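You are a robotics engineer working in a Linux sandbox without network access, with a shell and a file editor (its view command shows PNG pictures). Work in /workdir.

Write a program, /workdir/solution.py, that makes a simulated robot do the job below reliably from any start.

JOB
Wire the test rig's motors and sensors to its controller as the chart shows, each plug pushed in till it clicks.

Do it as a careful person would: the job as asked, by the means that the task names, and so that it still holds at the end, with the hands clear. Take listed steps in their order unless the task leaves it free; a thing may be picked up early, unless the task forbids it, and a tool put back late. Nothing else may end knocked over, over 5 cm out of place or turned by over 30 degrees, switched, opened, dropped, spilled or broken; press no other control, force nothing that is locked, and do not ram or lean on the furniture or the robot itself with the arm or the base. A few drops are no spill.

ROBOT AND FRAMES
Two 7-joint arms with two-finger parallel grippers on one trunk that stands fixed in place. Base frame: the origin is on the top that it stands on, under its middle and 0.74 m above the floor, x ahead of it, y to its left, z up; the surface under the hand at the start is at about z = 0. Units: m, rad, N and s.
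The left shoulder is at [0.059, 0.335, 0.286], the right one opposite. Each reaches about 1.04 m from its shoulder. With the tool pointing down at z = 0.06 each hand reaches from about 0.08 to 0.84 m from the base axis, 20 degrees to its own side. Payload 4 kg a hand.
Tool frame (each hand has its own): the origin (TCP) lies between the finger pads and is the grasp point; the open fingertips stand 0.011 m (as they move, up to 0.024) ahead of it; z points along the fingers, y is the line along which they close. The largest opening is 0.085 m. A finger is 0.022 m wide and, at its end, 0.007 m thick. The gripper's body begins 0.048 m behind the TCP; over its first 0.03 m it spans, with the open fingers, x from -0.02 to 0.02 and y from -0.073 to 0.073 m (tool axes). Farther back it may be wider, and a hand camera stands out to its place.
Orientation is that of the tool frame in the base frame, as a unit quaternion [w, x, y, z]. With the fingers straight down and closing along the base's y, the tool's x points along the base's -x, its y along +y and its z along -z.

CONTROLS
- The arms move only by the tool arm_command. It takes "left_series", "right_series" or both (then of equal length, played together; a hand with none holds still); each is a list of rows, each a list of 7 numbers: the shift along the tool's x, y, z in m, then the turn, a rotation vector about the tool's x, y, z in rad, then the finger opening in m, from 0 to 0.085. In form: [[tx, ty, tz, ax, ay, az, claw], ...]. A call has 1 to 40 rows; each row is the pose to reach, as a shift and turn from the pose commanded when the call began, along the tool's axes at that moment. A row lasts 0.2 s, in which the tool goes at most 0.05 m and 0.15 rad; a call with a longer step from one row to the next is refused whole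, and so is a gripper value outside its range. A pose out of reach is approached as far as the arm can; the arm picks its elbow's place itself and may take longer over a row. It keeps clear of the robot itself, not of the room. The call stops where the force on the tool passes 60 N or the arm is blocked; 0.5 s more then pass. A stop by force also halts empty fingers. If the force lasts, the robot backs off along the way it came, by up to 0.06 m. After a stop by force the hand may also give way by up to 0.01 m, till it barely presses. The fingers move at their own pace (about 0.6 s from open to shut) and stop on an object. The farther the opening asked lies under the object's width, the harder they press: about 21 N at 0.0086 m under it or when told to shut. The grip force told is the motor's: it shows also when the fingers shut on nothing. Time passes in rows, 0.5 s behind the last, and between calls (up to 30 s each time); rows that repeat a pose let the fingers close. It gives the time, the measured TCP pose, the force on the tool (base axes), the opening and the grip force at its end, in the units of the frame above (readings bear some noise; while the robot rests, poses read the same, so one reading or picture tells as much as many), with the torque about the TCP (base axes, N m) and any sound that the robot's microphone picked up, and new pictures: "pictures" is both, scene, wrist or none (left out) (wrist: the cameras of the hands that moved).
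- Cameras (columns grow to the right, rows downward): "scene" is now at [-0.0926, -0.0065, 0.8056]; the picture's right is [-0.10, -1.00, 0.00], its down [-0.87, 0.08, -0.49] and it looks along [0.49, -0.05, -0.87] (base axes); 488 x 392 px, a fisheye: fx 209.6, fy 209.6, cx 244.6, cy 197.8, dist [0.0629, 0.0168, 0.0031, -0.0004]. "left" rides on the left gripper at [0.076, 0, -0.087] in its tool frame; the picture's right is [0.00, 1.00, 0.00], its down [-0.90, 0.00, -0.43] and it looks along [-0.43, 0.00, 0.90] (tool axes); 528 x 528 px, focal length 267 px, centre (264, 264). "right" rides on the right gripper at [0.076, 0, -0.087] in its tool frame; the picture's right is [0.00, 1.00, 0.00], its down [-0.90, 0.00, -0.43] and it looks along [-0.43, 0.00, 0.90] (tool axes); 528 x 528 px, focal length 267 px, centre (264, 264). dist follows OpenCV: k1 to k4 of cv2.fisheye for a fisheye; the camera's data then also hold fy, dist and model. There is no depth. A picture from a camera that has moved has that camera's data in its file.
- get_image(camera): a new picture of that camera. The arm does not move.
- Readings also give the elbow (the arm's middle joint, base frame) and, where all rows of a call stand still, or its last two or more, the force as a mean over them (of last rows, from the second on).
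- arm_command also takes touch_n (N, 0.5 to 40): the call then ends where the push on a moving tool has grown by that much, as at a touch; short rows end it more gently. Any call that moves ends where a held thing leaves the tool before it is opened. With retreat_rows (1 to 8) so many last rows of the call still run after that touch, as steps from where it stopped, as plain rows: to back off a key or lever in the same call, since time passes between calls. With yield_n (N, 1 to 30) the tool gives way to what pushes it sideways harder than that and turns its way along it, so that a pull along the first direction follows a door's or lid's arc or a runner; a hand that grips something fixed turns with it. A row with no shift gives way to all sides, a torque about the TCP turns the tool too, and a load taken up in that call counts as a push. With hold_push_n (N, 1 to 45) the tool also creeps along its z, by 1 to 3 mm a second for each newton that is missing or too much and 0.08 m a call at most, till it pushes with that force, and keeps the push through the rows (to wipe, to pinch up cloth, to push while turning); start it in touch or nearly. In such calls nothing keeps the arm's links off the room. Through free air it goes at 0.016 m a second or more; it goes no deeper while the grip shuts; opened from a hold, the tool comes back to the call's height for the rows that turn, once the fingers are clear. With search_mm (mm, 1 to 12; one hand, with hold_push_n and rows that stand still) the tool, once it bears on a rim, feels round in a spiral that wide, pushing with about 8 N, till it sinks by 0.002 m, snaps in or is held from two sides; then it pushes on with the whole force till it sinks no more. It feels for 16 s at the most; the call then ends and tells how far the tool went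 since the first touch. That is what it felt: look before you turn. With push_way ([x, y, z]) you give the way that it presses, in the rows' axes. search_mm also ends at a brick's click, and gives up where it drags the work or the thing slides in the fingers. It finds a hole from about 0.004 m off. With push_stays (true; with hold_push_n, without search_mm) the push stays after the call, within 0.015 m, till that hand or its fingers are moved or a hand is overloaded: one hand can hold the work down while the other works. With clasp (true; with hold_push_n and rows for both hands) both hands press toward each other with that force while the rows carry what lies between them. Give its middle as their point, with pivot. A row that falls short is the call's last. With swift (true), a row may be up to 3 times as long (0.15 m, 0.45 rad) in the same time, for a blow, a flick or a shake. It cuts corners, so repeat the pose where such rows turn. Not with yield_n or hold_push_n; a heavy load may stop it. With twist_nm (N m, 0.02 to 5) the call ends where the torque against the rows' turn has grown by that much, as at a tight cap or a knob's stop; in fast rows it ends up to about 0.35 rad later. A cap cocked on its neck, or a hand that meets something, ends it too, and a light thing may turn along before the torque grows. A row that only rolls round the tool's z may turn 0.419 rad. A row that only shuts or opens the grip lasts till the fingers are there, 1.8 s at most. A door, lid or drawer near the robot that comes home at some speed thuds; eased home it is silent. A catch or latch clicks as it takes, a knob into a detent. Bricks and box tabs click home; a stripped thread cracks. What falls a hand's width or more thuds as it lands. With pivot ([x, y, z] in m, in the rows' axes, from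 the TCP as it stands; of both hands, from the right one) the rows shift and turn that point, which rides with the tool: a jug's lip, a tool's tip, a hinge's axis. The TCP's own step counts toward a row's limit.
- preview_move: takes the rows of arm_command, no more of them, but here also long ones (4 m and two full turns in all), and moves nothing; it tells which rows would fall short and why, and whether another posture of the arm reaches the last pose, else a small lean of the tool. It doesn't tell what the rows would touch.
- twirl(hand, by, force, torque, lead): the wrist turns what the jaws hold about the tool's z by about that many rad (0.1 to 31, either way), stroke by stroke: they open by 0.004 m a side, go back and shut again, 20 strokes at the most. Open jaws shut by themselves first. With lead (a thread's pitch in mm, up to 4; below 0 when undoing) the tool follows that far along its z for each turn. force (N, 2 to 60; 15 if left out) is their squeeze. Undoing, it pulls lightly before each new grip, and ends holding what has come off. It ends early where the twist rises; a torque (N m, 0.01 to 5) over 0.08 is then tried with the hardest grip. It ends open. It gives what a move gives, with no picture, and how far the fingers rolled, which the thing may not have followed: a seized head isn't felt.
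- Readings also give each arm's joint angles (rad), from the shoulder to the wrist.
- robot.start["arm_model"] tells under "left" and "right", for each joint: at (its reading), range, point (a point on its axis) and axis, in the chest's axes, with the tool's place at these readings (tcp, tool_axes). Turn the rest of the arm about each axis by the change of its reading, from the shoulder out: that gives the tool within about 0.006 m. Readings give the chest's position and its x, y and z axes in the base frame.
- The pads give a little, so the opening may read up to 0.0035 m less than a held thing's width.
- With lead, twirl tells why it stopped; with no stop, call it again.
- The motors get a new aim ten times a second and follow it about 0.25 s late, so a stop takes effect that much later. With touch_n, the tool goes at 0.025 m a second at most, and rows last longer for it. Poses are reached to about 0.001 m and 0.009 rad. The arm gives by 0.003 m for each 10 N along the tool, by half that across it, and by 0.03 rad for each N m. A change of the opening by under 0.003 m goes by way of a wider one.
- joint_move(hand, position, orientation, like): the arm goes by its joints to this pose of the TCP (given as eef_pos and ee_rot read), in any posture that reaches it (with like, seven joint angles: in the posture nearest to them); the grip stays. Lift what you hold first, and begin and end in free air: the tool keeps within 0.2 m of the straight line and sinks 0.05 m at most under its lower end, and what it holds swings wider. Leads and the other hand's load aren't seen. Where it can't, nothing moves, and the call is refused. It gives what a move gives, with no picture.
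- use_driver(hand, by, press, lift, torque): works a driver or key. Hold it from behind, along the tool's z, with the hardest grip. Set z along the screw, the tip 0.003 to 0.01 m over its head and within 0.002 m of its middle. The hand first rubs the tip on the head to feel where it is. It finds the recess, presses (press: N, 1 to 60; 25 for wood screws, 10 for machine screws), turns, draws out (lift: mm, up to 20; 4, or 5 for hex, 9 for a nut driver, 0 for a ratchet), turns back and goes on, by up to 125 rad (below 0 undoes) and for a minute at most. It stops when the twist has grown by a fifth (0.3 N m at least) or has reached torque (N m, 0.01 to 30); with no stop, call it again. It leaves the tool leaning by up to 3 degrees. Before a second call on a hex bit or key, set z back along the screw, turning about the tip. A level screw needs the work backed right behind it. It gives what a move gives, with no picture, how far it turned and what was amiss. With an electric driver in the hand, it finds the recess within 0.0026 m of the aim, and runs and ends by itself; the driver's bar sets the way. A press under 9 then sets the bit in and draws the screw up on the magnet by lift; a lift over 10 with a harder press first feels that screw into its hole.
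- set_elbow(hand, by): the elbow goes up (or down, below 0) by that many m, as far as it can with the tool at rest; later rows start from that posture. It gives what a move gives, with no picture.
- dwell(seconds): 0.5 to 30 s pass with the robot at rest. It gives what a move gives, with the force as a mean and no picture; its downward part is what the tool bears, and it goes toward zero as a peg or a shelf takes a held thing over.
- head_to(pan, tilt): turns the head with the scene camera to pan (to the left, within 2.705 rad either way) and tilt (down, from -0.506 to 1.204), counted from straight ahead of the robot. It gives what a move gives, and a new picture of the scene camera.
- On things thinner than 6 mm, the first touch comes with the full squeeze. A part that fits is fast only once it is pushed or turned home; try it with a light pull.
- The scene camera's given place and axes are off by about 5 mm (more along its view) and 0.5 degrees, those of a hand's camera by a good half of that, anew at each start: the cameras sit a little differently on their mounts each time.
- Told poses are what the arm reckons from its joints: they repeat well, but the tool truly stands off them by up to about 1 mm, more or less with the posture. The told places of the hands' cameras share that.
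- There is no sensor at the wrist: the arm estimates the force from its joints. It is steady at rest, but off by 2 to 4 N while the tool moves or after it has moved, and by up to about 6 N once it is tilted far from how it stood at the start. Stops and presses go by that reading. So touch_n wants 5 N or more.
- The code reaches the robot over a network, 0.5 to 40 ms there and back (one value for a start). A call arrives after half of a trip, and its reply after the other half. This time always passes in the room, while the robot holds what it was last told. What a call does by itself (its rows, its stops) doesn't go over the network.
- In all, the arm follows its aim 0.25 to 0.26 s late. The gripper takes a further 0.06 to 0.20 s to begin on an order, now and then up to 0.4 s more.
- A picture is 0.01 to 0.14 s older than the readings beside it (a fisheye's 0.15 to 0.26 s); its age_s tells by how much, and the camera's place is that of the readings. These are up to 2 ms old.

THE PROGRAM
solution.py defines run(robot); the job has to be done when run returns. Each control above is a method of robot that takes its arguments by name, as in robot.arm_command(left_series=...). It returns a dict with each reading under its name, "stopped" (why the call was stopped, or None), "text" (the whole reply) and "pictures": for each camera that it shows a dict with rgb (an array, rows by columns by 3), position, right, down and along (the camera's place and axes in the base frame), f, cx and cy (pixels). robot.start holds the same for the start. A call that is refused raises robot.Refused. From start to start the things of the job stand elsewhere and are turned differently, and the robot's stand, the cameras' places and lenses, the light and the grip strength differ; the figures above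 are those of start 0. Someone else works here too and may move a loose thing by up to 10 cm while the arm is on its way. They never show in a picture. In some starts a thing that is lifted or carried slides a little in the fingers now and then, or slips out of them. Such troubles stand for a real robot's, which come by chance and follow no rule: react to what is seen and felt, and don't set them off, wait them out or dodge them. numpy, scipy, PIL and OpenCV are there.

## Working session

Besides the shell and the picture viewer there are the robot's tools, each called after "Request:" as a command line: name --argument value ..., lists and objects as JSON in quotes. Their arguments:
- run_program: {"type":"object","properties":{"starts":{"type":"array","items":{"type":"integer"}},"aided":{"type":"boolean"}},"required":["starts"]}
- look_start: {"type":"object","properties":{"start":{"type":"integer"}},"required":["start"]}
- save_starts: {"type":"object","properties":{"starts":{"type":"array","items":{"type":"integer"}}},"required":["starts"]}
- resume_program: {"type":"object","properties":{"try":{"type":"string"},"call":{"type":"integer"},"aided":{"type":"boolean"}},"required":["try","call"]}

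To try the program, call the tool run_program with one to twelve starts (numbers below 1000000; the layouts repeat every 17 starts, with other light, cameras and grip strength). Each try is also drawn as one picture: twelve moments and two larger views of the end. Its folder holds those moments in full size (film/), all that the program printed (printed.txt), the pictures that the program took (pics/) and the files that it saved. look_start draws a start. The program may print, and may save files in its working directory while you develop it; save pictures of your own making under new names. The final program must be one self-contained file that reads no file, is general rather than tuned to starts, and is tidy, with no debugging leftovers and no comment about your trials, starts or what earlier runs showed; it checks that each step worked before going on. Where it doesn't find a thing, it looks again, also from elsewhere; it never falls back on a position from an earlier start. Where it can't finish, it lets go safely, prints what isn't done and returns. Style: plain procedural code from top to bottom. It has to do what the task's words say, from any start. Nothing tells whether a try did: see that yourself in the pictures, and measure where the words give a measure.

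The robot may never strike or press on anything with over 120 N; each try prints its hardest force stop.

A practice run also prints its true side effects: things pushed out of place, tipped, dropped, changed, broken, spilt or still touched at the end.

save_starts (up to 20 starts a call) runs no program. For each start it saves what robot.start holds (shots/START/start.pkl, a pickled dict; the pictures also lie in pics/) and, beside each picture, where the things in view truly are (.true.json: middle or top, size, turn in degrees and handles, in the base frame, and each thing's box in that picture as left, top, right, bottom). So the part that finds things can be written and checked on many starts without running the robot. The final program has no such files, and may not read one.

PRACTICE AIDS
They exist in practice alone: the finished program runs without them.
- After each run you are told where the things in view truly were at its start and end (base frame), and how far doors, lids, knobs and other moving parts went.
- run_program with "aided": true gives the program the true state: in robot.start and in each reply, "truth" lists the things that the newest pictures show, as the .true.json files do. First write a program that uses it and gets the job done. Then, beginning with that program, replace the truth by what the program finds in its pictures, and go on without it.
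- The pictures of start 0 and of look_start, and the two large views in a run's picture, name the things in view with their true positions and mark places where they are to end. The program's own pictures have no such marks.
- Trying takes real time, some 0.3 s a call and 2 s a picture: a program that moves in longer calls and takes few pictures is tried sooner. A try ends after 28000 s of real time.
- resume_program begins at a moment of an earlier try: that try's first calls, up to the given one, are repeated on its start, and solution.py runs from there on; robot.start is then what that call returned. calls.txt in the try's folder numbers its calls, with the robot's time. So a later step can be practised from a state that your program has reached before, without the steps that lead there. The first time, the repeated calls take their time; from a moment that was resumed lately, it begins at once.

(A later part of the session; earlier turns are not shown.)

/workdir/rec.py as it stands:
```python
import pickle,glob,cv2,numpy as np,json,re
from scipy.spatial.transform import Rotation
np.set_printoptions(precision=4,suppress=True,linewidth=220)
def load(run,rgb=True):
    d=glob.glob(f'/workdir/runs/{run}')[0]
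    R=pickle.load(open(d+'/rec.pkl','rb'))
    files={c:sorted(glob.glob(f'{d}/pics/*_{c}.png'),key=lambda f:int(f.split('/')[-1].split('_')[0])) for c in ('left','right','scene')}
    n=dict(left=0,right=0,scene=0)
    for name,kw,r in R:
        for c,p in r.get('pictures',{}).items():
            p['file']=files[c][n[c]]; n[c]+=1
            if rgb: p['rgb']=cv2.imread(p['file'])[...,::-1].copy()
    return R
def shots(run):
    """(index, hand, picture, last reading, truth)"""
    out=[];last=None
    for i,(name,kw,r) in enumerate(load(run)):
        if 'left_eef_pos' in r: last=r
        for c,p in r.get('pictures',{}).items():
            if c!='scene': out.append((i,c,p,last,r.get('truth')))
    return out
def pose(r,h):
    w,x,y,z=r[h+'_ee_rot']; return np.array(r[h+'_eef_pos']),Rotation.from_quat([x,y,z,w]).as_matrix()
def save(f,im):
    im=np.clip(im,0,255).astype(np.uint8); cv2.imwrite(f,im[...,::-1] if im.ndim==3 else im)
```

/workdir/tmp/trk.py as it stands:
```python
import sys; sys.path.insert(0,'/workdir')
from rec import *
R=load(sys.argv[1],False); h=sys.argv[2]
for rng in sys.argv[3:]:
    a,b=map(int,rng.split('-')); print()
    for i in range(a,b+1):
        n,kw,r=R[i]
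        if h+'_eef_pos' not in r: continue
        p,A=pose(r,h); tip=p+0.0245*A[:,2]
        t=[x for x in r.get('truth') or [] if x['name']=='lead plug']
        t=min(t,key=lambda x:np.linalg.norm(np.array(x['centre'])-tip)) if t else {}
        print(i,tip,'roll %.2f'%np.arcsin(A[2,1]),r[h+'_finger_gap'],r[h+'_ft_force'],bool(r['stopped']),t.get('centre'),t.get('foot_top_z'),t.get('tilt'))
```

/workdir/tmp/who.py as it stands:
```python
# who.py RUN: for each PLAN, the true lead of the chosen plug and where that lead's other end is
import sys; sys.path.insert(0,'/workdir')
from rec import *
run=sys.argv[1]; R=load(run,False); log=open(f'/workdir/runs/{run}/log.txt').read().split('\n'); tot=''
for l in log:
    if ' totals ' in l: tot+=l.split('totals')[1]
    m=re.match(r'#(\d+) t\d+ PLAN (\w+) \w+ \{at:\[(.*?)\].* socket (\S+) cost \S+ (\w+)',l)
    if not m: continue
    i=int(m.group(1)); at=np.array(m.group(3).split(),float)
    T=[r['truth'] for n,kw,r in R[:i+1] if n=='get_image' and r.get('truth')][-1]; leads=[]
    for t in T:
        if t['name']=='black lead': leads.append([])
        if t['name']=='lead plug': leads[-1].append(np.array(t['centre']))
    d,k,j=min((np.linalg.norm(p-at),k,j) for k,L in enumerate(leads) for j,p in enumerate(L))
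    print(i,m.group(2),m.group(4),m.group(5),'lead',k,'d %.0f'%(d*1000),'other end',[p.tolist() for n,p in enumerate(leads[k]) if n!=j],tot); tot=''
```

```bash
cd /workdir && cat src/a_motion.py src/d_leads.py
```

```text
"""Wire a test rig's motors and sensors to its controller as the chart behind it shows."""
import cv2
import numpy as np
from scipy.ndimage import map_coordinates, maximum_filter, median_filter
from scipy.optimize import linear_sum_assignment
from scipy.sparse import csr_matrix
from scipy.sparse.csgraph import dijkstra
from scipy.spatial.transform import Rotation

HANDS = ("left", "right")
SIDE = {"left": 1.0, "right": -1.0}
OTHER = {"left": "right", "right": "left"}
UP = np.array([0.0, 0.0, 1.0])

# The hand, in m.
OPEN = 0.085
TIP = 0.0245
WRIST = 0.3095
UPPER_ARM = 0.42
CAMERA = np.array([0.076, 0.0, -0.087])
EDGE_BIAS = np.array([0.0011, 0.0, 0.0019])
HAND_OUTLINE = np.array([[sx * x, sy * y, TIP - back] for sx in (-1, 1) for sy in (-1, 0, 1) for x, y, back in (
    (0.011, 0.019, 0.0), (0.011, 0.025, 0.01), (0.011, 0.032, 0.03), (0.018, 0.048, 0.042), (0.018, 0.054, 0.055),
    (0.018, 0.060, 0.07), (0.018, 0.067, 0.085), (0.04, 0.04, 0.10))]
    + [[x, y, -0.075] for x in (0.06, 0.08, 0.10) for y in (-0.03, 0.0, 0.03)])
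WRIST_OUTLINE = np.array([[0.045 * np.cos(a), 0.045 * np.sin(a), z] for a in np.arange(8) * np.pi / 4 for z in (-0.15, -0.33)])
RELEASE_GAP = 0.021
POST_RADIUS = 0.055
GRIPS = {"body": {"ahead": -0.004, "z": 0.0038, "opening": 0.023, "holds": (0.011, 0.0162)},
         "boot": {"ahead": -0.026, "z": 0.0035, "opening": 0.014, "holds": (0.002, 0.009)},
         "cable": {"ahead": 0.0, "z": 0.0006, "opening": 0.013, "holds": (0.0005, 0.0045)}}
PITCHES = (0.08, 0.0, 0.18, 0.3, 0.42)
ROLLS = (0.0, 0.1, -0.1, 0.22, -0.22, 0.33, -0.33, 0.42, -0.42)
TIPPING_ROLL = 0.95
CARRY_Z = 0.07
STAND_OFF = 0.036

# The rig and its leads, in m.
RIG_LENGTH = 0.62
RIG_HEIGHT = 0.072
BOARD_HEIGHT = 0.025
SOCKET_Z = 0.036
BODY = np.array([0.024, 0.015, 0.013])
NOSE = 0.0125
NOSE_HEIGHT = 0.0072
BOOT = 0.010
BOOT_RADIUS = 0.004
CABLE = 0.403

# Odds against a cable's way: beyond the first it is as good as unseen, beyond the second there is none.
POOR_WAY = 8.0
NO_WAY = 12.0

state = {}


# ---------------------------------------------------------------- moving

def heading(yaw):
    return np.array([np.cos(yaw), np.sin(yaw), 0.0])


def leftward(yaw):
    return heading(yaw + np.pi / 2)


def wrap(angle):
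    return (angle + np.pi) % (2 * np.pi) - np.pi


def tool(yaw=0.0, pitch=0.0, roll=0.0):
    """Tool axes: fingers down, camera behind them as seen along yaw, tips swung ahead by pitch."""
    return Rotation.from_euler("ZYX", [yaw, -pitch, roll]).as_matrix() @ np.diag([-1.0, 1.0, -1.0])


def yaw_of(axes):
    return np.arctan2(-axes[1, 0], -axes[0, 0])


def pose(hand):
    w, x, y, z = state["last"][hand + "_ee_rot"]
    return np.array(state["last"][hand + "_eef_pos"], float), Rotation.from_quat([x, y, z, w]).as_matrix()


def gap(hand):
    return state["last"][hand + "_finger_gap"]


def row(hand, start, position, axes):
    shift = start[1].T @ (position - start[0])
    turn = Rotation.from_matrix(start[1].T @ axes).as_rotvec()
    return [float(v) for v in (*shift, *turn, state["grip"][hand])]


def heard(sound):
    return sound in str(state["last"].get("heard"))


def command(hand, rows, **options):
    """Play rows on one arm, listening for a plug that pops out of its socket."""
    state["last"] = state["robot"].arm_command(**{hand + "_series": rows}, **options)
    state["popped"] = state["popped"] or heard("pop")


def move(hand, waypoints, step=0.04, grip=None, rest=0, **options):
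    """Go through (position, axes) waypoints by step m a row. Tell whether nothing stopped the hand."""
    if grip is not None:
        state["grip"][hand] = grip
    path, (p0, r0) = [], pose(hand)
    for p1, r1 in waypoints:
        turn = Rotation.from_matrix(r0.T @ r1).as_rotvec()
        n = int(np.ceil(max(1, np.linalg.norm(p1 - p0) / step, np.linalg.norm(turn) / min(0.13, 5 * step))))
        for t in np.arange(1, n + 1) / n:
            path.append((p0 + t * (p1 - p0), r0 @ Rotation.from_rotvec(t * turn).as_matrix()))
        p0, r0 = np.asarray(p1, float), r1
    path += path[-1:] * rest
    for first in range(0, len(path), 40):
        start = pose(hand)
        if first and np.linalg.norm(start[0] - path[first - 1][0]) > 0.008:
            return False
        command(hand, [row(hand, start, p, r) for p, r in path[first:first + 40]], **options)
        if state["last"]["stopped"]:
            return False
    return np.linalg.norm(pose(hand)[0] - p0) < 0.008


def settle(hand, position, axes, tolerance=0.0006):
    """Work off what friction in the joints has left of a move."""
    for _ in range(3):
        p, r = pose(hand)
        if np.linalg.norm(position - p) < tolerance and Rotation.from_matrix(r.T @ axes).magnitude() < 0.012:
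            return
        move(hand, [(position, axes)], step=0.01)


def set_grip(hand, opening):
    move(hand, [pose(hand)], grip=opening)


def swing(hand, position, axes, like):
    x, y, z, w = Rotation.from_matrix(axes).as_quat()
    state["last"] = state["robot"].joint_move(hand=hand, position=[float(v) for v in position],
                                              orientation=[float(v) for v in (w, x, y, z)], like=like)


# ---------------------------------------------------------------- plugs and cables

def read_map(patch, layer, points, beyond=0.0):
    """Values of a table map's layer where the camera sees these points."""
    offset = at_height(patch["view"], points, patch["points"][0, 0, 2]) - patch["points"][0, 0]
    cells = np.stack([offset @ heading(patch["yaw"]), offset @ leftward(patch["yaw"])]) / patch["cell"]
    image = patch[layer] if isinstance(layer, str) else layer
    return map_coordinates(image.astype(np.float32, copy=False), cells, order=1, cval=beyond)


def beside(plug, ahead, left=0.0, z=None):
    """Points given from a plug's middle, along its nose and to its left."""
    points = plug["at"] + np.multiply.outer(ahead, heading(plug["yaw"])) + np.multiply.outer(left, leftward(plug["yaw"]))
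    return points if z is None else points * [1, 1, 0] + np.multiply.outer(z, UP)


def paleness(patch):
    """How much each cell looks like a plug's body, which is lighter and bluer than the table."""
    pale = 0.65 * np.clip(patch["blue"] / 0.12, -0.2, 1) + 0.35 * np.clip((patch["light"] - 1) / 0.2, 0, 1)
    return (pale * (1 - patch["dark"])).astype(np.float32)


def fit_plug(patch, pale, plug):
    """Sharpen a plug's place and yaw by its body's outline and its black boot."""
    sight = (plug["at"] - patch["view"]["position"]) / (patch["view"]["position"][2] - plug["at"][2])
    slant = sight @ heading(plug["yaw"])
    boot = min(BOOT_RADIUS * slant, BODY[2] / 2 * slant) - BODY[0] / 2
    width = BODY[1] / 2 + BODY[2] / 2 * abs(sight @ leftward(plug["yaw"]))
    rim = max(0.001, patch["cell"])
    marks = []
    for side in (-1, 1):
        for along in np.linspace(-0.007, 0.009, 5):
            marks += [(along, side * (width - rim), 1, 0), (along, side * (width + rim), -1, 0)]
        marks += [(boot + rim, side * 0.001, 0, -2), (boot - rim, side * 0.001, 0, 2), (boot + 0.004, side * 0.003, 1, -1)]
        for along in np.linspace(-0.004, -0.014, 5):
            marks += [(boot + along, side * 0.0008, 0, 0.6), (boot + along, side * 0.0045, 0, -0.3)]
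    ahead, left, by_pale, by_dark = np.array(marks).T
    best = np.array([*plug["at"][:2], plug["yaw"]])
    for step, turn, n in ((0.0012, 0.06, 5), (0.0003, 0.015, 3)):
        trials = best + (np.indices([2 * n + 1] * 3).reshape(3, -1).T - n) * [step, step, turn]
        cos, sin = np.cos(trials[:, 2:]), np.sin(trials[:, 2:])
        points = np.stack([trials[:, :1] + ahead * cos - left * sin, trials[:, 1:2] + ahead * sin + left * cos,
                           np.full((len(trials), len(marks)), plug["at"][2])], -1)
        best = trials[(read_map(patch, pale, points) @ by_pale + read_map(patch, "dark", points) @ by_dark).argmax()]
    return dict(plug, at=np.array([best[0], best[1], plug["at"][2]]), yaw=wrap(best[2]))


def find_plugs(patch):
    """The plugs that lie on a patch of the table: middle of the body, yaw of the nose, and how sure each is."""
    pale, cell = paleness(patch), patch["cell"]
    reach = int(0.026 / cell)
    rows, columns = np.mgrid[-reach:reach + 1, -reach:reach + 1] * cell
    turns = np.arange(0, 2 * np.pi, np.pi / 16)
    scores = []
    for turn in turns:
        ahead, left = rows * np.cos(turn) + columns * np.sin(turn), abs(columns * np.cos(turn) - rows * np.sin(turn))
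        body = (abs(ahead) < 0.011) & (left < 0.0065)
        round_it = (left > 0.0105) & (left < 0.0155) & (abs(ahead) < 0.012) | (abs(ahead + 0.02) < 0.003) & (left < 0.009)
        boot = (abs(ahead + 0.02) < 0.005) & (left < 0.002)
        bodily = cv2.filter2D(pale, -1, (body / body.sum() - round_it / round_it.sum()).astype(np.float32))
        booted = cv2.filter2D(patch["dark"].astype(np.float32), -1, (boot / boot.sum()).astype(np.float32))
        scores.append(np.clip(bodily, 0, 1) * np.sqrt(np.clip(booted, 0, 1)))
    score, turn = np.max(scores, 0) * patch["open"], turns[np.argmax(scores, 0)]
    plugs = []
    for i, j in sorted(np.argwhere((score == maximum_filter(score, 5)) & (score > 0.45)), key=lambda c: -score[tuple(c)]):
        plug = {"at": patch["points"][i, j], "yaw": wrap(turn[i, j] + patch["yaw"]), "sure": float(score[i, j])}
        if all(np.linalg.norm(plug["at"] - beside(known, np.array([0.0, 0.012])), axis=1).min() > 0.0135 for known in plugs):
            plugs.append(fit_plug(patch, pale, plug))
    return plugs


def cable_height(start_z, s):
    """Height of a cable s m on from a boot at start_z."""
    droop = 0.04 + 3.0 * max(start_z - BODY[2] / 2, 0.0)
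    return 0.0025 + (start_z - 0.0025) * (1 + np.cos(np.pi * min(s / droop, 1.0))) / 2


def cable_layer(patch, plugs):
    """Where a cable may run: dark lines, beneath the plugs and out of sight."""
    dark = patch["dark"].astype(np.float32)
    wide = cv2.morphologyEx(dark, cv2.MORPH_OPEN, np.ones([int(0.016 / patch["cell"])] * 2, np.uint8))
    layer = cv2.GaussianBlur(dark - 0.6 * wide, (0, 0), 0.0009 / patch["cell"])
    crest = patch["open"] & (layer > 0.3) & (layer > 0.85 * maximum_filter(layer, 3))
    layer = np.clip(layer / (np.percentile(layer[crest], 15) if crest.any() else 1), 0, 1)
    layer[patch["unseen"]] = 0.55
    for plug in plugs:
        offset = patch["points"] - at_height(patch["view"], beside(plug, 0.005), patch["points"][0, 0, 2])
        under = (abs(offset @ heading(plug["yaw"])) < 0.021) & (abs(offset @ leftward(plug["yaw"])) < 0.011)
        layer[under] = np.maximum(layer[under], 0.6)
    return layer


def way_back(history, index):
    """The points of the way that ends at this index of a search's last step."""
    way = []
    for points, parents in history[::-1]:
        way.append(points[index])
        index = parents[index]
    return np.array(way[::-1])


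def trace(patch, layer, start, ends):
    """Follow the cable from a plug's boot. Give the cost and way to each of the ends, and the likeliest way of all."""
    step, boot = 0.005, -BODY[0] / 2 - BOOT
    bends = np.array([-0.36, -0.24, -0.14, -0.065, 0, 0.065, 0.14, 0.24, 0.36])
    at, yaw = np.tile(beside(start, boot), (3, 1)), start["yaw"] + np.pi + np.array([-0.15, 0.0, 0.15])
    cost, history = np.zeros(3), []
    best = [(NO_WAY, None)] * len(ends)
    for count in range(1, int((CABLE + 0.05) / step)):
        parents = np.repeat(np.arange(len(at)), len(bends))
        bend = np.tile(bends, len(at))
        z = cable_height(start["at"][2], count * step)
        yaw = yaw[parents] + bend
        run = np.sqrt(step ** 2 - (z - at[0, 2]) ** 2)
        at = np.stack([at[parents, 0] + run * np.cos(yaw), at[parents, 1] + run * np.sin(yaw), np.full(len(yaw), z)], 1)
        cost = cost[parents] + 1.2 * (1 - read_map(patch, layer, at)) ** 2 + (bend / 0.55) ** 2
        order = np.argsort(cost)
        order = order[cost[order] < cost[order[0]] + 7]
        cells = np.round(at[order, :2] / 0.0015) @ [1e6, 1e3] + np.round(wrap(yaw[order]) / 0.1)
        keep = order[np.sort(np.unique(cells, return_index=True)[1])[:1500]]
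        at, yaw, cost = at[keep], yaw[keep], cost[keep]
        history.append((at, parents[keep]))
        if count * step < CABLE - 0.05:
            continue
        for k, end in enumerate(ends):
            miss = at_height(patch["view"], at, end["at"][2]) - beside(end, boot)
            ahead, left = miss @ heading(end["yaw"]), miss @ leftward(end["yaw"])
            spread = 0.009 + 0.2 * (start["at"][2] + end["at"][2] - BODY[2])
            total = (cost + (left / 0.004) ** 2 + (ahead / 0.008) ** 2 + (wrap(yaw - end["yaw"]) / 0.5) ** 2
                     + 0.5 * ((count * step - ahead - CABLE) / spread) ** 2)
            if total.min() < best[k][0]:
                best[k] = (total.min(), way_back(history, total.argmin()))
    return best, way_back(history[:int(CABLE / step)], 0)


def matchings(indices):
    """All ways to put these in pairs; with an odd count, one stays single."""
    if len(indices) < 2:
        return [[]]
    ways = matchings(indices[1:]) if len(indices) % 2 else []
    for other in indices[1:]:
        rest = [index for index in indices[1:] if index != other]
        ways += [[(indices[0], other)] + more for more in matchings(rest)]
    return ways
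```

```bash
cd /workdir && python tmp/lg.py 021_start84 | cut -c1-220 | head -330
```

```text
REFUSED joint_move it found no way there; nothing moved
#30 insert left [.33 -.209] -1.59 p .08 r . s -.201 c -.069 T | cl .366 | p.97T | ok
#59 insert right [.331 .147] 1.36 p .08 r -.22 s -.067 c .123 T | tot [8.0 22.7] .75 -. | gap 0.0164 tips 0.0050 | gap 0.0160 | rim 11.2 | s5.9 | p.349T | ok
#85 insert right [.268 .153] 1.60 p .08 r . s .185 c 1.77 T | cl .65 | p.464T | ok
#108 insert left [.315 -.216] -1.27 p .08 r . s .066 c .009 T | tot [21.5 22.7] .76 . | gap 0.0156 tips 0.0079 | gap 0.0160 | rim 13.1 | s2.23 | p2.11F | s-4.8 | p-3.5F | s-6.4 | p-3.0F | second push | p1.42F | s-4.6 | p
#149 shift left [.283 -.07 .002] -1.54 by:cable p . r . s .066 c 1.92 T [.296 -.12] -1.25 | board [.302 8.1] 3.0 | tot [20.7 25.6] 1.79 -. | gap 0.0029 tips 0.0009 | carry stopped [.273 -.024 .046] .003 [3.3 -3.2 .4]
#164 shift left [.271 -.01 .002] -1.55 by:cable p . r . s .066 c 1.92 F [.296 -.121] -1.33 | board [.289 8.0] 2.72 | tot [1.01 24.6] 2.74 .164 | cl 1.45
#169 shift left [.279 -.069 .002] -1.31 by:cable p . r . s .066 c 2.21 F [.296 -.121] -1.33 | board [.338 8.1] 3.1 | tot [1.50 24.7] 2.48 .164 | gap 0.0029 tips 0.0015 | carry stopped [.274 -.018 .047] .003 [3.8 -3.2 -.6
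#184 shift left [.249 .006 .002] -1.44 by:cable p . r . s .066 c 1.54 F [.292 -.1] -1.33 | board [.275 8.0] 2.41 | tot [.364 24.8] 2.50 .164 | gap 0.0029 tips 0.0010
#208 shift left [.295 -.111] -2.02 p .08 r . s .066 c 1.09 F [.295 -.066] -.85 | tot [1.55 18.7] 2.30 .164 | cl .4
#223 shift left [.305 -.067] -.438 by:boot p .08 r . s .066 c 1.21 F [.335 -.037] -.44 | tot [1.75 16.6] 4.3 .164 | cl none
#229 shift left [.233 .081 .002] -1.94 by:cable p . r . s .066 c 1.45 F [.305 -.009] -1.57 | tot [1.67 16.7] 4.1 .164 | gap 0.0032 tips 0.0004
#245 insert left [.31 -.06] -1.65 p .08 r . s .066 c .188 T | tot [6.6 19.2] 7.1 .164 | cl 1.40 | gap 0.0156 tips 0.0054 | fit 1.60 .26 3.7 | p2.58F | s1.73 | p1.73F | s.67 | p-.52F | second push | p2.56F | s2.05 | p2.05
#287 shift left [.314 -.06] -1.60 p .08 r . s .066 c 1.10 T [.344 -.] -.6 | tot [9.8 19.4] 8.5 . | cl 1.40
#302 insert left [.354 -.012] -.74 p .08 r .1 s .066 c .056 T | tot [13.1 19.4] 8.8 . | cl 1.00 | fit 2.80 .46 3.3 | unfit hold .456
#330 insert left [.294 .029] -.73 p .08 r . s .066 c .348 T | tot [13.6 19.5] 12.0 . | cl .304 | gap 0.0200 tips 0.0048 | righting 1 F | cl .357 | gap 0.0156 tips 0.0083 | gap 0.0137 | p3.1F | s3.5 | p-2.23F | s-2.37 | p
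#388 insert left [.325 .046] -.406 p .08 r . s .066 c .161 T | board [.304 26.3] 1.18 | tot [14.0 19.5] 12.0 . | cl .161 | gap 0.0133 tips 0.0043 | righting -1 T | cl .4 | gap 0.0088 tips 0.0056
#415 insert left [.32 -.083] -1.75 p .08 r . s .066 c .72 T | tot [11.8 19.0] 12.0 . | cl 1.40 | fit -8.2 -.08 2.03 | unfit hold -.084
#432 insert left [.282 -.08] -1.92 p .08 r . s .066 c .188 T | tot [14.8 19.5] 12.0 . | cl .4 | fit 9.0 . 1.90 | fit -3.0 .06 3.2 | p2.01F | s-10.1 | p-2.68F | s-13.1 | p-2.60F | second push | mouth [4.3 .57] | fit -3.8 
#472 insert left [.3 -.056] -2.30 p .08 r . s .066 c 1.18 T | tot [13.8 19.5] 12.0 . | cl .4 | gap 0.0200 tips 0.0046 | righting 1 F | cl 1.20 | gap 0.0144 tips 0.0083 | fit 3.6 -.08 3.2 | gap 0.0137 | p4.4F | s5.3 | p-3
#527 insert left [.314 -.049] -2.13 p .08 r . s .066 c 1.07 T | board [-5.7 9.4] 3.1 | tot [15.4 19.4] 12.0 . | cl .4 | gap 0.0133 tips 0.0052 | unfit hold -.002
#550 insert left [.315 -.049] -2.14 p .08 r . s .066 c 1.93 T | tot [14.0 19.4] 12.0 -. | cl .4 | gap 0.0133 tips 0.0050 | unfit hold .002
#564 insert left [.315 -.05] -2.13 p .08 r . s .066 c 2.66 T | tot [14.0 19.4] 12.0 . | cl .4 | gap 0.0133 tips 0.0046 | unfit hold .002
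#580 shift right [.354 -.1 .002] 1.28 by:cable p . r . s .066 c 2.74 T [.254 -.019] 2.05 | tot [14.2 19.5] 12.0 . | gap 0.0029 tips 0.0003
#596 shift left [.32 -.043] -1.81 by:boot p .08 r . s .066 c 1.07 T [.35 -.088] -1.27 | tot [9.5 19.5] 12.0 . | cl .4
#604 shift left [.292 .085 .002] -1.71 by:cable p . r . s .066 c 1.23 T [.34 .047] -1.74 | tot [12.8 19.5] 12.0 . | gap 0.0036 tips -0.0001
#622 shift left [.346 -.031] -1.87 by:boot p .08 r . s .066 c 1.10 T [.271 -.031] -2.00 | tot [3.8 19.3] 12.0 -. | cl .6 | gap 0.0075 tips 0.0058
#648 shift left [.318 .07 .002] -1.87 by:cable p . r . s .066 c 1.61 T [.36 .045] -2.11 | tot [3.3 16.4] 12.0 3.0 | cl 4.2 | gap 0.0052 tips 0.0003
#661 shift left [.315 -.03] -1.56 by:boot p .08 r . s .066 c 1.84 T [.345 -.105] -1.54 | tot [3.6 16.4] 12.0 3.0 | cl .4 | gap 0.0081 tips 0.0064
```

```bash
cd /workdir && python tmp/lg.py 021_start84 100 150 | cut -c1-900; python tmp/who.py 021_start84 | head -30; grep -n "" runs/021_start84/log.txt | sed -n 60,130p | cut -c1-200; ls runs/021_start84/pics | head -80 | tr '\n' ' '
```

```text
#108 insert left [.315 -.216] -1.27 p .08 r . s .066 c .009 T | tot [21.5 22.7] .76 . | gap 0.0156 tips 0.0079 | gap 0.0160 | rim 13.1 | s2.23 | p2.11F | s-4.8 | p-3.5F | s-6.4 | p-3.0F | second push | p1.42F | s-4.6 | p-2.86F | s-6.7 | p-1.87F | FAIL
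#149 shift left [.283 -.07 .002] -1.54 by:cable p . r . s .066 c 1.92 T [.296 -.12] -1.25 | board [.302 8.1] 3.0 | tot [20.7 25.6] 1.79 -.
30 insert -0.2006 True lead 4 d 3 other end [[0.336, 0.231, 0.007]] 
59 insert -0.0667 True lead 4 d 3 other end [[0.386, -0.225, 0.036]]  [ 8.0397 22.7481] 0.7523 -0.0000
85 insert 0.1850 True lead 2 d 2 other end [[0.327, -0.286, 0.007]] 
108 insert 0.0661 True lead 2 d 2 other end [[0.369, 0.16, 0.036]]  [21.4856 22.6513] 0.7559 0.0000
149 shift 0.0661 True lead 4 d 109 other end [[0.389, -0.223, 0.036]]  [20.695  25.6401] 1.7931 -0.0000
164 shift 0.0661 False lead 4 d 141 other end [[0.389, -0.223, 0.036]]  [ 1.013  24.5831] 2.7361 0.1643
169 shift 0.0661 False lead 4 d 112 other end [[0.389, -0.223, 0.036]]  [ 1.5049 24.6979] 2.4833 0.1643
184 shift 0.0661 False lead 0 d 154 other end [[0.197, 0.324, 0.007]]  [ 0.3636 24.8289] 2.5032 0.1643
208 shift 0.0661 False lead 2 d 6 other end [[0.378, 0.162, 0.036]]  [ 1.5509 18.7304] 2.2963 0.1643
223 shift 0.0661 False lead 2 d 17 other end [[0.378, 0.162, 0.036]]  [ 1.7542 16.5599] 4.3230 0.1643
229 shift 0.0661 False lead 2 d 161 other end [[0.378, 0.162, 0.036]]  [ 1.6741 16.7014] 4.0501 0.1643
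245 insert 0.0661 True lead 2 d 7 other end [[0.378, 0.162, 0.036]]  [ 6.555  19.2157] 7.0805 0.1643
287 shift 0.0661 True lead 2 d 7 other end [[0.385, 0.166, 0.036]]  [ 9.8238 19.4327] 8.5345 0.0000
302 insert 0.0661 True lead 2 d 12 other end [[0.385, 0.166, 0.036]]  [13.0721 19.4031] 8.8230 0.0000
330 insert 0.0661 True lead 2 d 5 other end [[0.385, 0.166, 0.036]]  [13.6003 19.5255] 12.0000 0.0000
388 insert 0.0661 True lead 2 d 3 other end [[0.417, 0.168, 0.036]]  [13.9754 19.511 ] 12.0000 0.0000
415 insert 0.0661 True lead 2 d 12 other end [[0.417, 0.168, 0.036]]  [11.816  19.0272] 12.0000 0.0000
432 insert 0.0661 True lead 2 d 12 other end [[0.417, 0.168, 0.036]]  [14.7605 19.4576] 12.0000 0.0000
472 insert 0.0661 True lead 2 d 7 other end [[0.423, 0.169, 0.036]]  [13.7516 19.4579] 12.0000 0.0000
527 insert 0.0661 True lead 2 d 9 other end [[0.441, 0.169, 0.036]]  [15.4043 19.399 ] 12.0000 0.0000
550 insert 0.0661 True lead 2 d 9 other end [[0.441, 0.169, 0.036]]  [14.0268 19.3559] 12.0000 -0.0000
564 insert 0.0661 True lead 2 d 9 other end [[0.441, 0.169, 0.036]]  [13.9603 19.3949] 12.0000 0.0000
580 shift 0.0661 True lead 3 d 58 other end [[0.291, 0.274, 0.007]]  [14.1985 19.4853] 12.0000 0.0000
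596 shift 0.0661 True lead 2 d 6 other end [[0.44, 0.169, 0.036]]  [ 9.4716 19.4548] 12.0000 0.0000
604 shift 0.0661 True lead 2 d 135 other end [[0.44, 0.169, 0.036]]  [12.8153 19.4538] 12.0000 0.0000
622 shift 0.0661 True lead 2 d 6 other end [[0.44, 0.169, 0.035]]  [ 3.7568 19.2815] 12.0000 -0.0000
648 shift 0.0661 True lead 2 d 103 other end [[0.44, 0.169, 0.035]]  [ 3.2548 16.3694] 12.0000 3.0367
661 shift 0.0661 True lead 2 d 6 other end [[0.44, 0.169, 0.036]]  [ 3.6007 16.4315] 12.0000 3.0367
60:#122 t240 entry False 13.1059 [-1.6 -0.3  0.9]
61:#123 arm_command stopped=stopped in row 3 (left hand): it sank and bears again, or is held from two sides; the commanded pose is now the measured one | the left tool went since the first touch: [0.
62:#123 t254 search 2.2279
63:#124 t256 press 0.0060 2.2279 2.1093 False
64:#125 arm_command stopped=None | the left tool went since the first touch: [0.0018, -0.0005, 0.001]
65:#125 t273 search -4.7739
66:#126 t274 press 0.0090 -4.7739 -3.5491 False
67:#127 arm_command stopped=None | the left tool went since the first touch: [0.0013, 0.0031, -0.0018]
68:#127 t291 search -6.3721
69:#128 t292 press 0.0120 -6.3721 -3.0337 False
70:#128 t292 second push
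71:#131 t295 mouth [3.3011 0.5558]
72:#131 t295 hold fit 0.2000 0.0200 3.8399
73:#133 t298 entry True 6.6750 [-1.1 -1.1  1. ]
74:#134 t300 press 0.0060 6.6750 1.4179 False
75:#135 arm_command stopped=None | the left tool went since the first touch: [0.0016, 0.0039, -0.0025]
76:#135 t317 search -4.6231
77:#136 t318 press 0.0090 -4.6231 -2.8604 False
78:#137 arm_command stopped=None | the left tool went since the first touch: [0.0025, -0.0037, -0.0043]
79:#137 t335 search -6.6652
80:#138 t336 press 0.0120 -6.6652 -1.8679 False
81:#138 t336 END False
82:#141 arm_command stopped=stopped in row 9 (left hand): the force on the tool changed by as much as was asked; the commanded pose now lies on the row's line, as far along as the tool got | stopped i
83:#148 t361 board [0.3018 8.0528] 3.0112
84:#148 t361 survey 7 of 7
85:#148 t361 totals [20.695  25.6401] 1.7931 -0.0000
86:#149 t361 PLAN shift left {at:[ 0.2832 -0.0696  0.002 ] yaw:-1.5396 by:cable} p 0.0000 r 0.0000 socket 0.0661 cost 1.9235 True {at:[ 0.2957 -0.1198  0.0065] yaw:-1.2490}
87:#151 t368 close look {at:[ 0.2802 -0.0697  0.002 ] yaw:-1.5996 by:cable} 0.0000
88:#154 t372 gap 0.0029 tips 0.0009
89:#155 arm_command stopped=stopped in row 8 (left hand): the force on the tool changed by as much as was asked; the commanded pose now lies on the row's line, as far along as the tool got | stopped i
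90:#155 t376 carry stopped [ 0.2731 -0.0237  0.0457] 0.0029 [ 3.3 -3.2  0.4]
91:#163 t386 board [0.2887 8.0397] 2.7159
92:#163 t386 survey 7 of 7
93:#163 t386 totals [ 1.013  24.5831] 2.7361 0.1643
94:#164 t386 PLAN shift left {at:[ 0.271  -0.0102  0.002 ] yaw:-1.5513 by:cable} p 0.0000 r 0.0000 socket 0.0661 cost 1.9242 False {at:[ 0.2957 -0.1207  0.0065] yaw:-1.3258}
95:#166 t393 close look {at:[ 0.268  -0.0102  0.002 ] yaw:-1.4913 by:cable} 1.4509
96:#168 t396 board [0.3383 8.0893] 3.1120
97:#168 t396 survey 7 of 7
98:#168 t396 totals [ 1.5049 24.6979] 2.4833 0.1643
99:#169 t396 PLAN shift left {at:[ 0.2785 -0.0692  0.002 ] yaw:-1.3104 by:cable} p 0.0000 r 0.0000 socket 0.0661 cost 2.2142 False {at:[ 0.2957 -0.1207  0.0065] yaw:-1.3258}
100:#171 t404 close look {at:[ 0.2742 -0.0704  0.002 ] yaw:-1.3104 by:cable} 0.0000
101:#174 t408 gap 0.0029 tips 0.0015
102:#175 arm_command stopped=stopped in row 8 (left hand): the force on the tool changed by as much as was asked; the commanded pose now lies on the row's line, as far along as the tool got | stopped 
103:#175 t412 carry stopped [ 0.2737 -0.0182  0.0468] 0.0029 [ 3.8 -3.2 -0.6]
104:#183 t422 board [0.2749 8.0259] 2.4069
105:#183 t422 survey 7 of 7
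106:#183 t422 totals [ 0.3636 24.8289] 2.5032 0.1643
107:#184 t422 PLAN shift left {at:[0.2494 0.0056 0.002 ] yaw:-1.4396 by:cable} p 0.0000 r 0.0000 socket 0.0661 cost 1.5360 False {at:[ 0.2921 -0.1003  0.0065] yaw:-1.3258}
108:#186 t430 close look {at:[0.2464 0.0052 0.002 ] yaw:-1.4396 by:cable} 0.0000
109:#189 t434 gap 0.0029 tips 0.0010
110:#204 t454 empty 0.2656 False 0.0057 -0.0004
111:#204 t454 empty 0.0661 False 0.0046 -0.0014
112:#204 t454 empty 0.0326 False 0.0041 -0.0009
113:#204 t454 empty 0.0661 False 0.0036 0.0007
114:#204 t454 empty 0.0326 False 0.0031 0.0007
115:#204 t454 empty -0.0003 False 0.0031 0.0000
116:#204 t454 empty -0.0338 False 0.0031 0.0003
117:#204 t454 empty -0.1349 False 0.0020 -0.0012
118:#204 t454 empty -0.0338 False 0.0015 0.0023
119:#204 t454 empty -0.1349 False 0.0010 0.0003
120:#204 t454 empty -0.2660 False -0.0000 0.0000
121:#207 t457 board [0.677  3.0518] 2.6498
122:#207 t457 survey 7 of 7
123:#207 t457 totals [ 1.5509 18.7304] 2.2963 0.1643
124:#208 t457 PLAN shift left {at:[ 0.295  -0.1109  0.0065] yaw:-2.0248 sure:0.9046} p 0.0800 r 0.0000 socket 0.0661 cost 1.0926 False {at:[ 0.295  -0.0659  0.0065] yaw:-0.8517}
125:#210 t465 close look {at:[ 0.2882 -0.1165  0.0065] yaw:-1.8898 sure:0.8121} 0.4000
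126:#214 t470 gap 0.0148 tips 0.0048
127:#222 t485 board [0.7056 3.0804] 2.5544
128:#222 t485 survey 7 of 7
129:#222 t485 totals [ 1.7542 16.5599] 4.3230 0.1643
130:#223 t485 PLAN shift left {at:[ 0.3052 -0.0674  0.0065] yaw:-0.4377 sure:0.5101 by:boot} p 0.0800 r 0.0000 socket 0.0661 cost 1.2102 False {at:[ 0.3352 -0.0374  0.0065] yaw:-0.4398}
000_left.json 000_left.png 000_right.json 000_right.png 000_scene.json 000_scene.png 003_left.json 003_left.png 007_left.json 007_left.png 008_right.json 008_right.png 013_right.json 013_right.png 016_right.json 016_right.png 018_right.json 018_right.png 021_right.json 021_right.png 024_right.json 024_right.png 028_right.json 028_right.png 031_right.json 031_right.png 034_right.json 034_right.png 039_left.json 039_left.png 047_left.json 047_left.png 054_left.json 054_left.png 069_left.json 069_left.png 074_right.json 074_right.png 080_right.json 080_right.png 087_right.json 087_right.png 102_right.json 102_right.png 106_right.json 106_right.png 110_right.json 110_right.png 116_right.json 116_right.png 127_right.json 127_right.png 132_left.json 132_left.png 137_left.json 137_left.png 144_left.json 144_left.png 158_left.json 158_left.png 178_left.json 178_left.png 181_left.json 181_left.png 194_left.json 194_left.png 198_left.json 198_left.png 200_left.json 200_left.png 203_left.json 203_left.png 216_left.json 216_left.png 219_left.json 219_left.png 232_left.json 232_left.png 235_left.json 235_left.png 
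```

```bash
cd /workdir && cat tmp/pics.py tmp/who.py src/dev.py; ls runs/021_start84
```

```text
# pics.py RUN scale cols i[:x0,y0,x1,y1] ... : pictures by record index (upright)
import sys; sys.path.insert(0,'/workdir')
from rec import *
run=sys.argv[1]; sc=float(sys.argv[2]); cols=int(sys.argv[3]); R=load(run,False); ims=[]
have=[i for i,(n,kw,r) in enumerate(R) if any(c!='scene' for c in r.get('pictures',{}))]
for a in sys.argv[4:]:
    i,*box=a.split(':'); i=min(have,key=lambda j:abs(j-int(i)))
    p=[p for c,p in R[i][2]['pictures'].items() if c!='scene'][0]
    im=cv2.imread(p['file'])[::-1,::-1]
    if box: x0,y0,x1,y1=map(int,box[0].split(',')); im=im[y0:y1,x0:x1]
    im=cv2.resize(np.ascontiguousarray(im),None,fx=sc,fy=sc,interpolation=cv2.INTER_CUBIC)
    im=(255*(im/255.)**0.8).astype(np.uint8)
    cv2.putText(im,'#%d'%i,(3,14),0,0.5,(0,0,255),1); ims.append(im)
H=max(i.shape[0] for i in ims); W=max(i.shape[1] for i in ims)
ims=[cv2.copyMakeBorder(i,0,H-i.shape[0],0,W-i.shape[1],0) for i in ims]
while len(ims)%cols: ims.append(ims[0]*0)
cv2.imwrite('/workdir/tmp/g.png',np.vstack([np.hstack(ims[i:i+cols]) for i in range(0,len(ims),cols)]))

# who.py RUN: for each PLAN, the true lead of the chosen plug and where that lead's other end is
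import sys; sys.path.insert(0,'/workdir')
from rec import *
run=sys.argv[1]; R=load(run,False); log=open(f'/workdir/runs/{run}/log.txt').read().split('\n'); tot=''
for l in log:
    if ' totals ' in l: tot+=l.split('totals')[1]
    m=re.match(r'#(\d+) t\d+ PLAN (\w+) \w+ \{at:\[(.*?)\].* socket (\S+) cost \S+ (\w+)',l)
    if not m: continue
    i=int(m.group(1)); at=np.array(m.group(3).split(),float)
    T=[r['truth'] for n,kw,r in R[:i+1] if n=='get_image' and r.get('truth')][-1]; leads=[]
    for t in T:
        if t['name']=='black lead': leads.append([])
        if t['name']=='lead plug': leads[-1].append(np.array(t['centre']))
    d,k,j=min((np.linalg.norm(p-at),k,j) for k,L in enumerate(leads) for j,p in enumerate(L))
    print(i,m.group(2),m.group(4),m.group(5),'lead',k,'d %.0f'%(d*1000),'other end',[p.tolist() for n,p in enumerate(leads[k]) if n!=j],tot); tot=''

# ======================= development harness (not part of the final program)
import pickle as _pk, time as _tm, traceback as _tb, sys as _sys
_REC = []
_LOG = []
def _strip(r):
    o = {k: v for k, v in r.items() if k != 'pictures'}
    o['pictures'] = {c: {k: v for k, v in p.items() if k != 'rgb'} for c, p in (r.get('pictures') or {}).items()}
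    return o
class _Proxy:
    def __init__(s, robot):
        s._r = robot; s.start = robot.start; s.Refused = robot.Refused
        _REC.append(('start', {}, _strip(robot.start)))
    def __getattr__(s, name):
        f = getattr(s._r, name)
        def call(**kw):
            try: r = f(**kw)
            except s._r.Refused as e:
                _REC.append((name, kw, {'refused': str(e)})); _LOG.append('#%d REFUSED %s %s' % (len(_REC) - 1, name, e)); raise
            _REC.append((name, kw, _strip(r))); s.last_text = r['text'][-250:].replace('\n', ' ')
            std = ('stops so far', 'clock', 'left_', 'right_', 'chest', 'head pan', 'left joints allow', 'right joints allow', 'picture', 'truth')
            ex = [l for l in r['text'].split('\n') if l and not l.startswith(std)]
            if name not in ('get_image', 'preview_move') and (ex or r.get('stopped')): _LOG.append('#%d %s stopped=%s | %s' % (len(_REC) - 1, name, r.get('stopped'), ' | '.join(ex)[:300]))
            return r
        return call
def _fmt(v):
    if isinstance(v, np.ndarray): return np.array2string(v, precision=4, suppress_small=True, max_line_width=400).replace('\n', '') if v.size < 10 else 'arr%s' % (v.shape,)
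    if isinstance(v, (float, np.floating)): return '%.4f' % v
    if isinstance(v, dict): return 'pic' if 'rgb' in v else '{' + ' '.join('%s:%s' % (k, _fmt(x)) for k, x in v.items()) + '}'
    if isinstance(v, (list, tuple)): return '[' + ', '.join(_fmt(x) for x in v[:12]) + ']'
    return str(v)
def log(*a):
    _LOG.append('#%d t%.0f ' % (len(_REC) - 1, state.get('last', {}).get('clock', 0)) + ' '.join(_fmt(x) for x in a))
def _watch(name):
    f = globals()[name]
    def g(*a, **k):
        r = f(*a, **k); log(name, _fmt(list(a))[:160], '->', _fmt(r)[:700]); return r
    globals()[name] = g
for _n in globals().get('_WATCH', ()):
    if _n in globals(): _watch(_n)
_run = run
def run(robot):
    t0 = _tm.time()
    try:
        _p = _Proxy(robot); _run(_p)
        if state['pairs']: view_from(rig_point(-0.13, 0, 0.35), tool()); clear_hands()
    except Exception:
        _LOG.append(_tb.format_exc()); print(_tb.format_exc()[-600:])
    log('real time', _tm.time() - t0, 'cpu', _tm.process_time())
    _pk.dump(_REC, open('rec.pkl', 'wb')); open('log.txt', 'w').write('\n'.join(_LOG) + '\n')
calls.txt
film
film.png
log.txt
pics
printed.txt
rec.pkl
solution.py
```

```bash
cd /workdir && sed -n 44,62p runs/021_start84/log.txt | cut -c1-300; python tmp/pics.py 021_start84 1.0 3 107 110 115 119 131 148
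```

```text
#96 t189 hold fit 0.6000 0.0000 3.9809
#98 t192 entry True 9.0730 [-6.7 -3.4 -0.2]
#99 arm_command stopped=None | heard: snap
#99 t193 press 0.0060 9.0730 0.4637 True
#99 t193 END True
#106 t201 board [-1.4589 -1.7367] -0.8794
#106 t201 survey 7 of 7
#106 t201 totals [21.4856 22.6513] 0.7559 0.0000
#108 t211 PLAN insert left {at:[ 0.3148 -0.2156  0.0065] yaw:-1.2681 sure:0.9484} p 0.0800 r 0.0000 socket 0.0661 cost 0.0089 True None
#110 t216 close look {at:[ 0.3151 -0.2178  0.0065] yaw:-1.2831 sure:1.0000} 0.0000
#114 t221 gap 0.0156 tips 0.0079
#115 t221 hold fit 1.0000 0.0000 3.6315
#118 t236 gap 0.0160
#120 t236 mouth [ 1.2967 -0.49  ]
#120 t236 hold fit -0.4000 0.0000 3.2399
#122 arm_command stopped=stopped in row 6 (left hand): the force on the tool changed by as much as was asked; the commanded pose now lies on the row's line, as far along as the tool got | stopped in row 6 (left hand): the force on the tool changed by as much as was asked; the commanded pose now lies
#122 t240 entry False 13.1059 [-1.6 -0.3  0.9]
#123 arm_command stopped=stopped in row 3 (left hand): it sank and bears again, or is held from two sides; the commanded pose is now the measured one | the left tool went since the first touch: [0.0109, -0.0043, 0.002] | stopped in row 3 (left hand): it sank and bears again, or is held from two side
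#123 t254 search 2.2279
```

View /workdir/tmp/g.png

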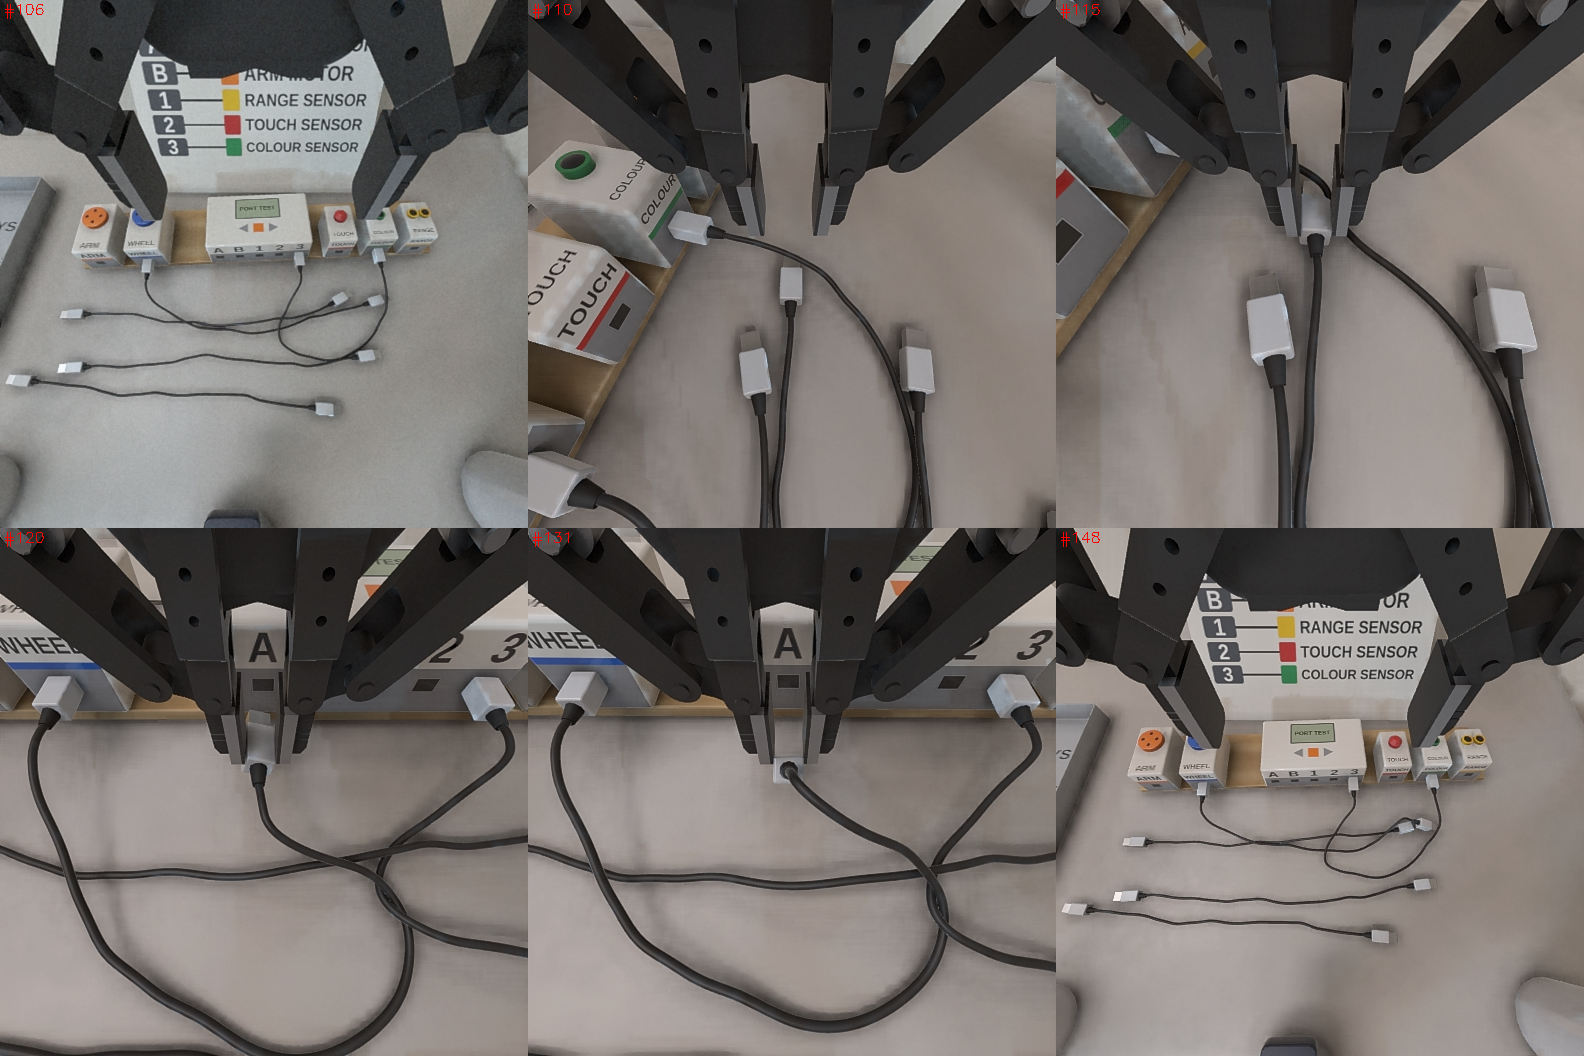

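```bash
cd /workdir && python tmp/lg.py 021_start84 240 530 | cut -c1-700; python tmp/trk.py 021_start84 left 110-116
```

```text
#245 insert left [.31 -.06] -1.65 p .08 r . s .066 c .188 T | tot [6.6 19.2] 7.1 .164 | cl 1.40 | gap 0.0156 tips 0.0054 | fit 1.60 .26 3.7 | p2.58F | s1.73 | p1.73F | s.67 | p-.52F | second push | p2.56F | s2.05 | p2.05F | s1.23 | p-.67F | FAIL
#287 shift left [.314 -.06] -1.60 p .08 r . s .066 c 1.10 T [.344 -.] -.6 | tot [9.8 19.4] 8.5 . | cl 1.40
#302 insert left [.354 -.012] -.74 p .08 r .1 s .066 c .056 T | tot [13.1 19.4] 8.8 . | cl 1.00 | fit 2.80 .46 3.3 | unfit hold .456
#330 insert left [.294 .029] -.73 p .08 r . s .066 c .348 T | tot [13.6 19.5] 12.0 . | cl .304 | gap 0.0200 tips 0.0048 | righting 1 F | cl .357 | gap 0.0156 tips 0.0083 | gap 0.0137 | p3.1F | s3.5 | p-2.23F | s-2.37 | p-2.36F | second push | mouth [12.1 1.25] | p5.9F | s6.4 | p-1.53F | s-2.08 | p-2.22F | FAIL
#388 insert left [.325 .046] -.406 p .08 r . s .066 c .161 T | board [.304 26.3] 1.18 | tot [14.0 19.5] 12.0 . | cl .161 | gap 0.0133 tips 0.0043 | righting -1 T | cl .4 | gap 0.0088 tips 0.0056
#415 insert left [.32 -.083] -1.75 p .08 r . s .066 c .72 T | tot [11.8 19.0] 12.0 . | cl 1.40 | fit -8.2 -.08 2.03 | unfit hold -.084
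#432 insert left [.282 -.08] -1.92 p .08 r . s .066 c .188 T | tot [14.8 19.5] 12.0 . | cl .4 | fit 9.0 . 1.90 | fit -3.0 .06 3.2 | p2.01F | s-10.1 | p-2.68F | s-13.1 | p-2.60F | second push | mouth [4.3 .57] | fit -3.8 .02 3.5 | p2.17F | s-7.8 | p-2.97F | s-8.4 | p-3.0F | FAIL
#472 insert left [.3 -.056] -2.30 p .08 r . s .066 c 1.18 T | tot [13.8 19.5] 12.0 . | cl .4 | gap 0.0200 tips 0.0046 | righting 1 F | cl 1.20 | gap 0.0144 tips 0.0083 | fit 3.6 -.08 3.2 | gap 0.0137 | p4.4F | s5.3 | p-3.9F | s-5.1 | p-2.65F | second push | no mouth | mouth [11.5 -2.06] | fit -2.80 . 3.1 | p7.5F | s7.9 | p3.2F | s3.7 | p2.65F | FAIL
#527 insert left [.314 -.049] -2.13 p .08 r . s .066 c 1.07 T | board [-5.7 9.4] 3.1 | tot [15.4 19.4] 12.0 . | cl .4

111 [ 0.313  -0.2141  0.0224] roll -0.01 0.0237 [1.0, -1.0, -0.7] False [0.315, -0.218, 0.007] [0.0, 0.013] 90
112 [ 0.3145 -0.2141  0.0224] roll 0.00 0.0237 [0.5, -0.5, -0.9] False [0.315, -0.218, 0.007] [0.0, 0.013] 90
113 [ 0.3153 -0.215   0.0082] roll -0.00 0.0241 [-0.6, -1.9, 5.8] False [0.317, -0.218, 0.006] [0.0, 0.013] 90
114 [ 0.3157 -0.2147  0.0079] roll 0.00 0.0156 [-0.1, 0.7, 7.1] False [0.317, -0.218, 0.007] [0.0, 0.015] 89
```

```bash
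cd /workdir && grep -n "hold fit\|mouth\|close look" runs/021_start84/log.txt | awk -F'[#: ]' '{printf "%s %s %s|", $3,$5,$6}'; python tmp/pics.py 021_start84 0.75 4 244 247 252 257 268 286 304 309 329 332 348 353
```

```text
32 close look|39 hold fit|44 mouth [2.043|44 hold fit|61 close look|66 hold fit|71 mouth [-1.3564|71 hold fit|87 close look|91 hold fit|96 mouth [1.3333|96 hold fit|110 close look|115 hold fit|120 mouth [|120 hold fit|131 mouth [3.3011|131 hold fit|151 close look|166 close look|171 close look|186 close look|210 close look|225 close look|231 close look|247 close look|251 hold fit|256 mouth [3.1598|256 hold fit|266 mouth [3.1718|266 hold fit|289 close look|304 close look|311 hold fit|332 close look|341 close look|347 hold fit|352 mouth [1.8956|352 hold fit|362 mouth [12.0745|362 hold fit|390 close look|400 close look|417 close look|422 hold fit|434 close look|438 hold fit|443 mouth [|443 hold fit|454 mouth [4.2789|454 hold fit|474 close look|483 close look|490 hold fit|496 mouth [-0.|496 hold fit|506 mouth None|508 mouth [11.5168|508 hold fit|529 close look|533 hold fit|552 close look|556 hold fit|566 close look|571 hold fit|582 close look|598 close look|606 close look|624 close look|650 close look|663 close look|
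```

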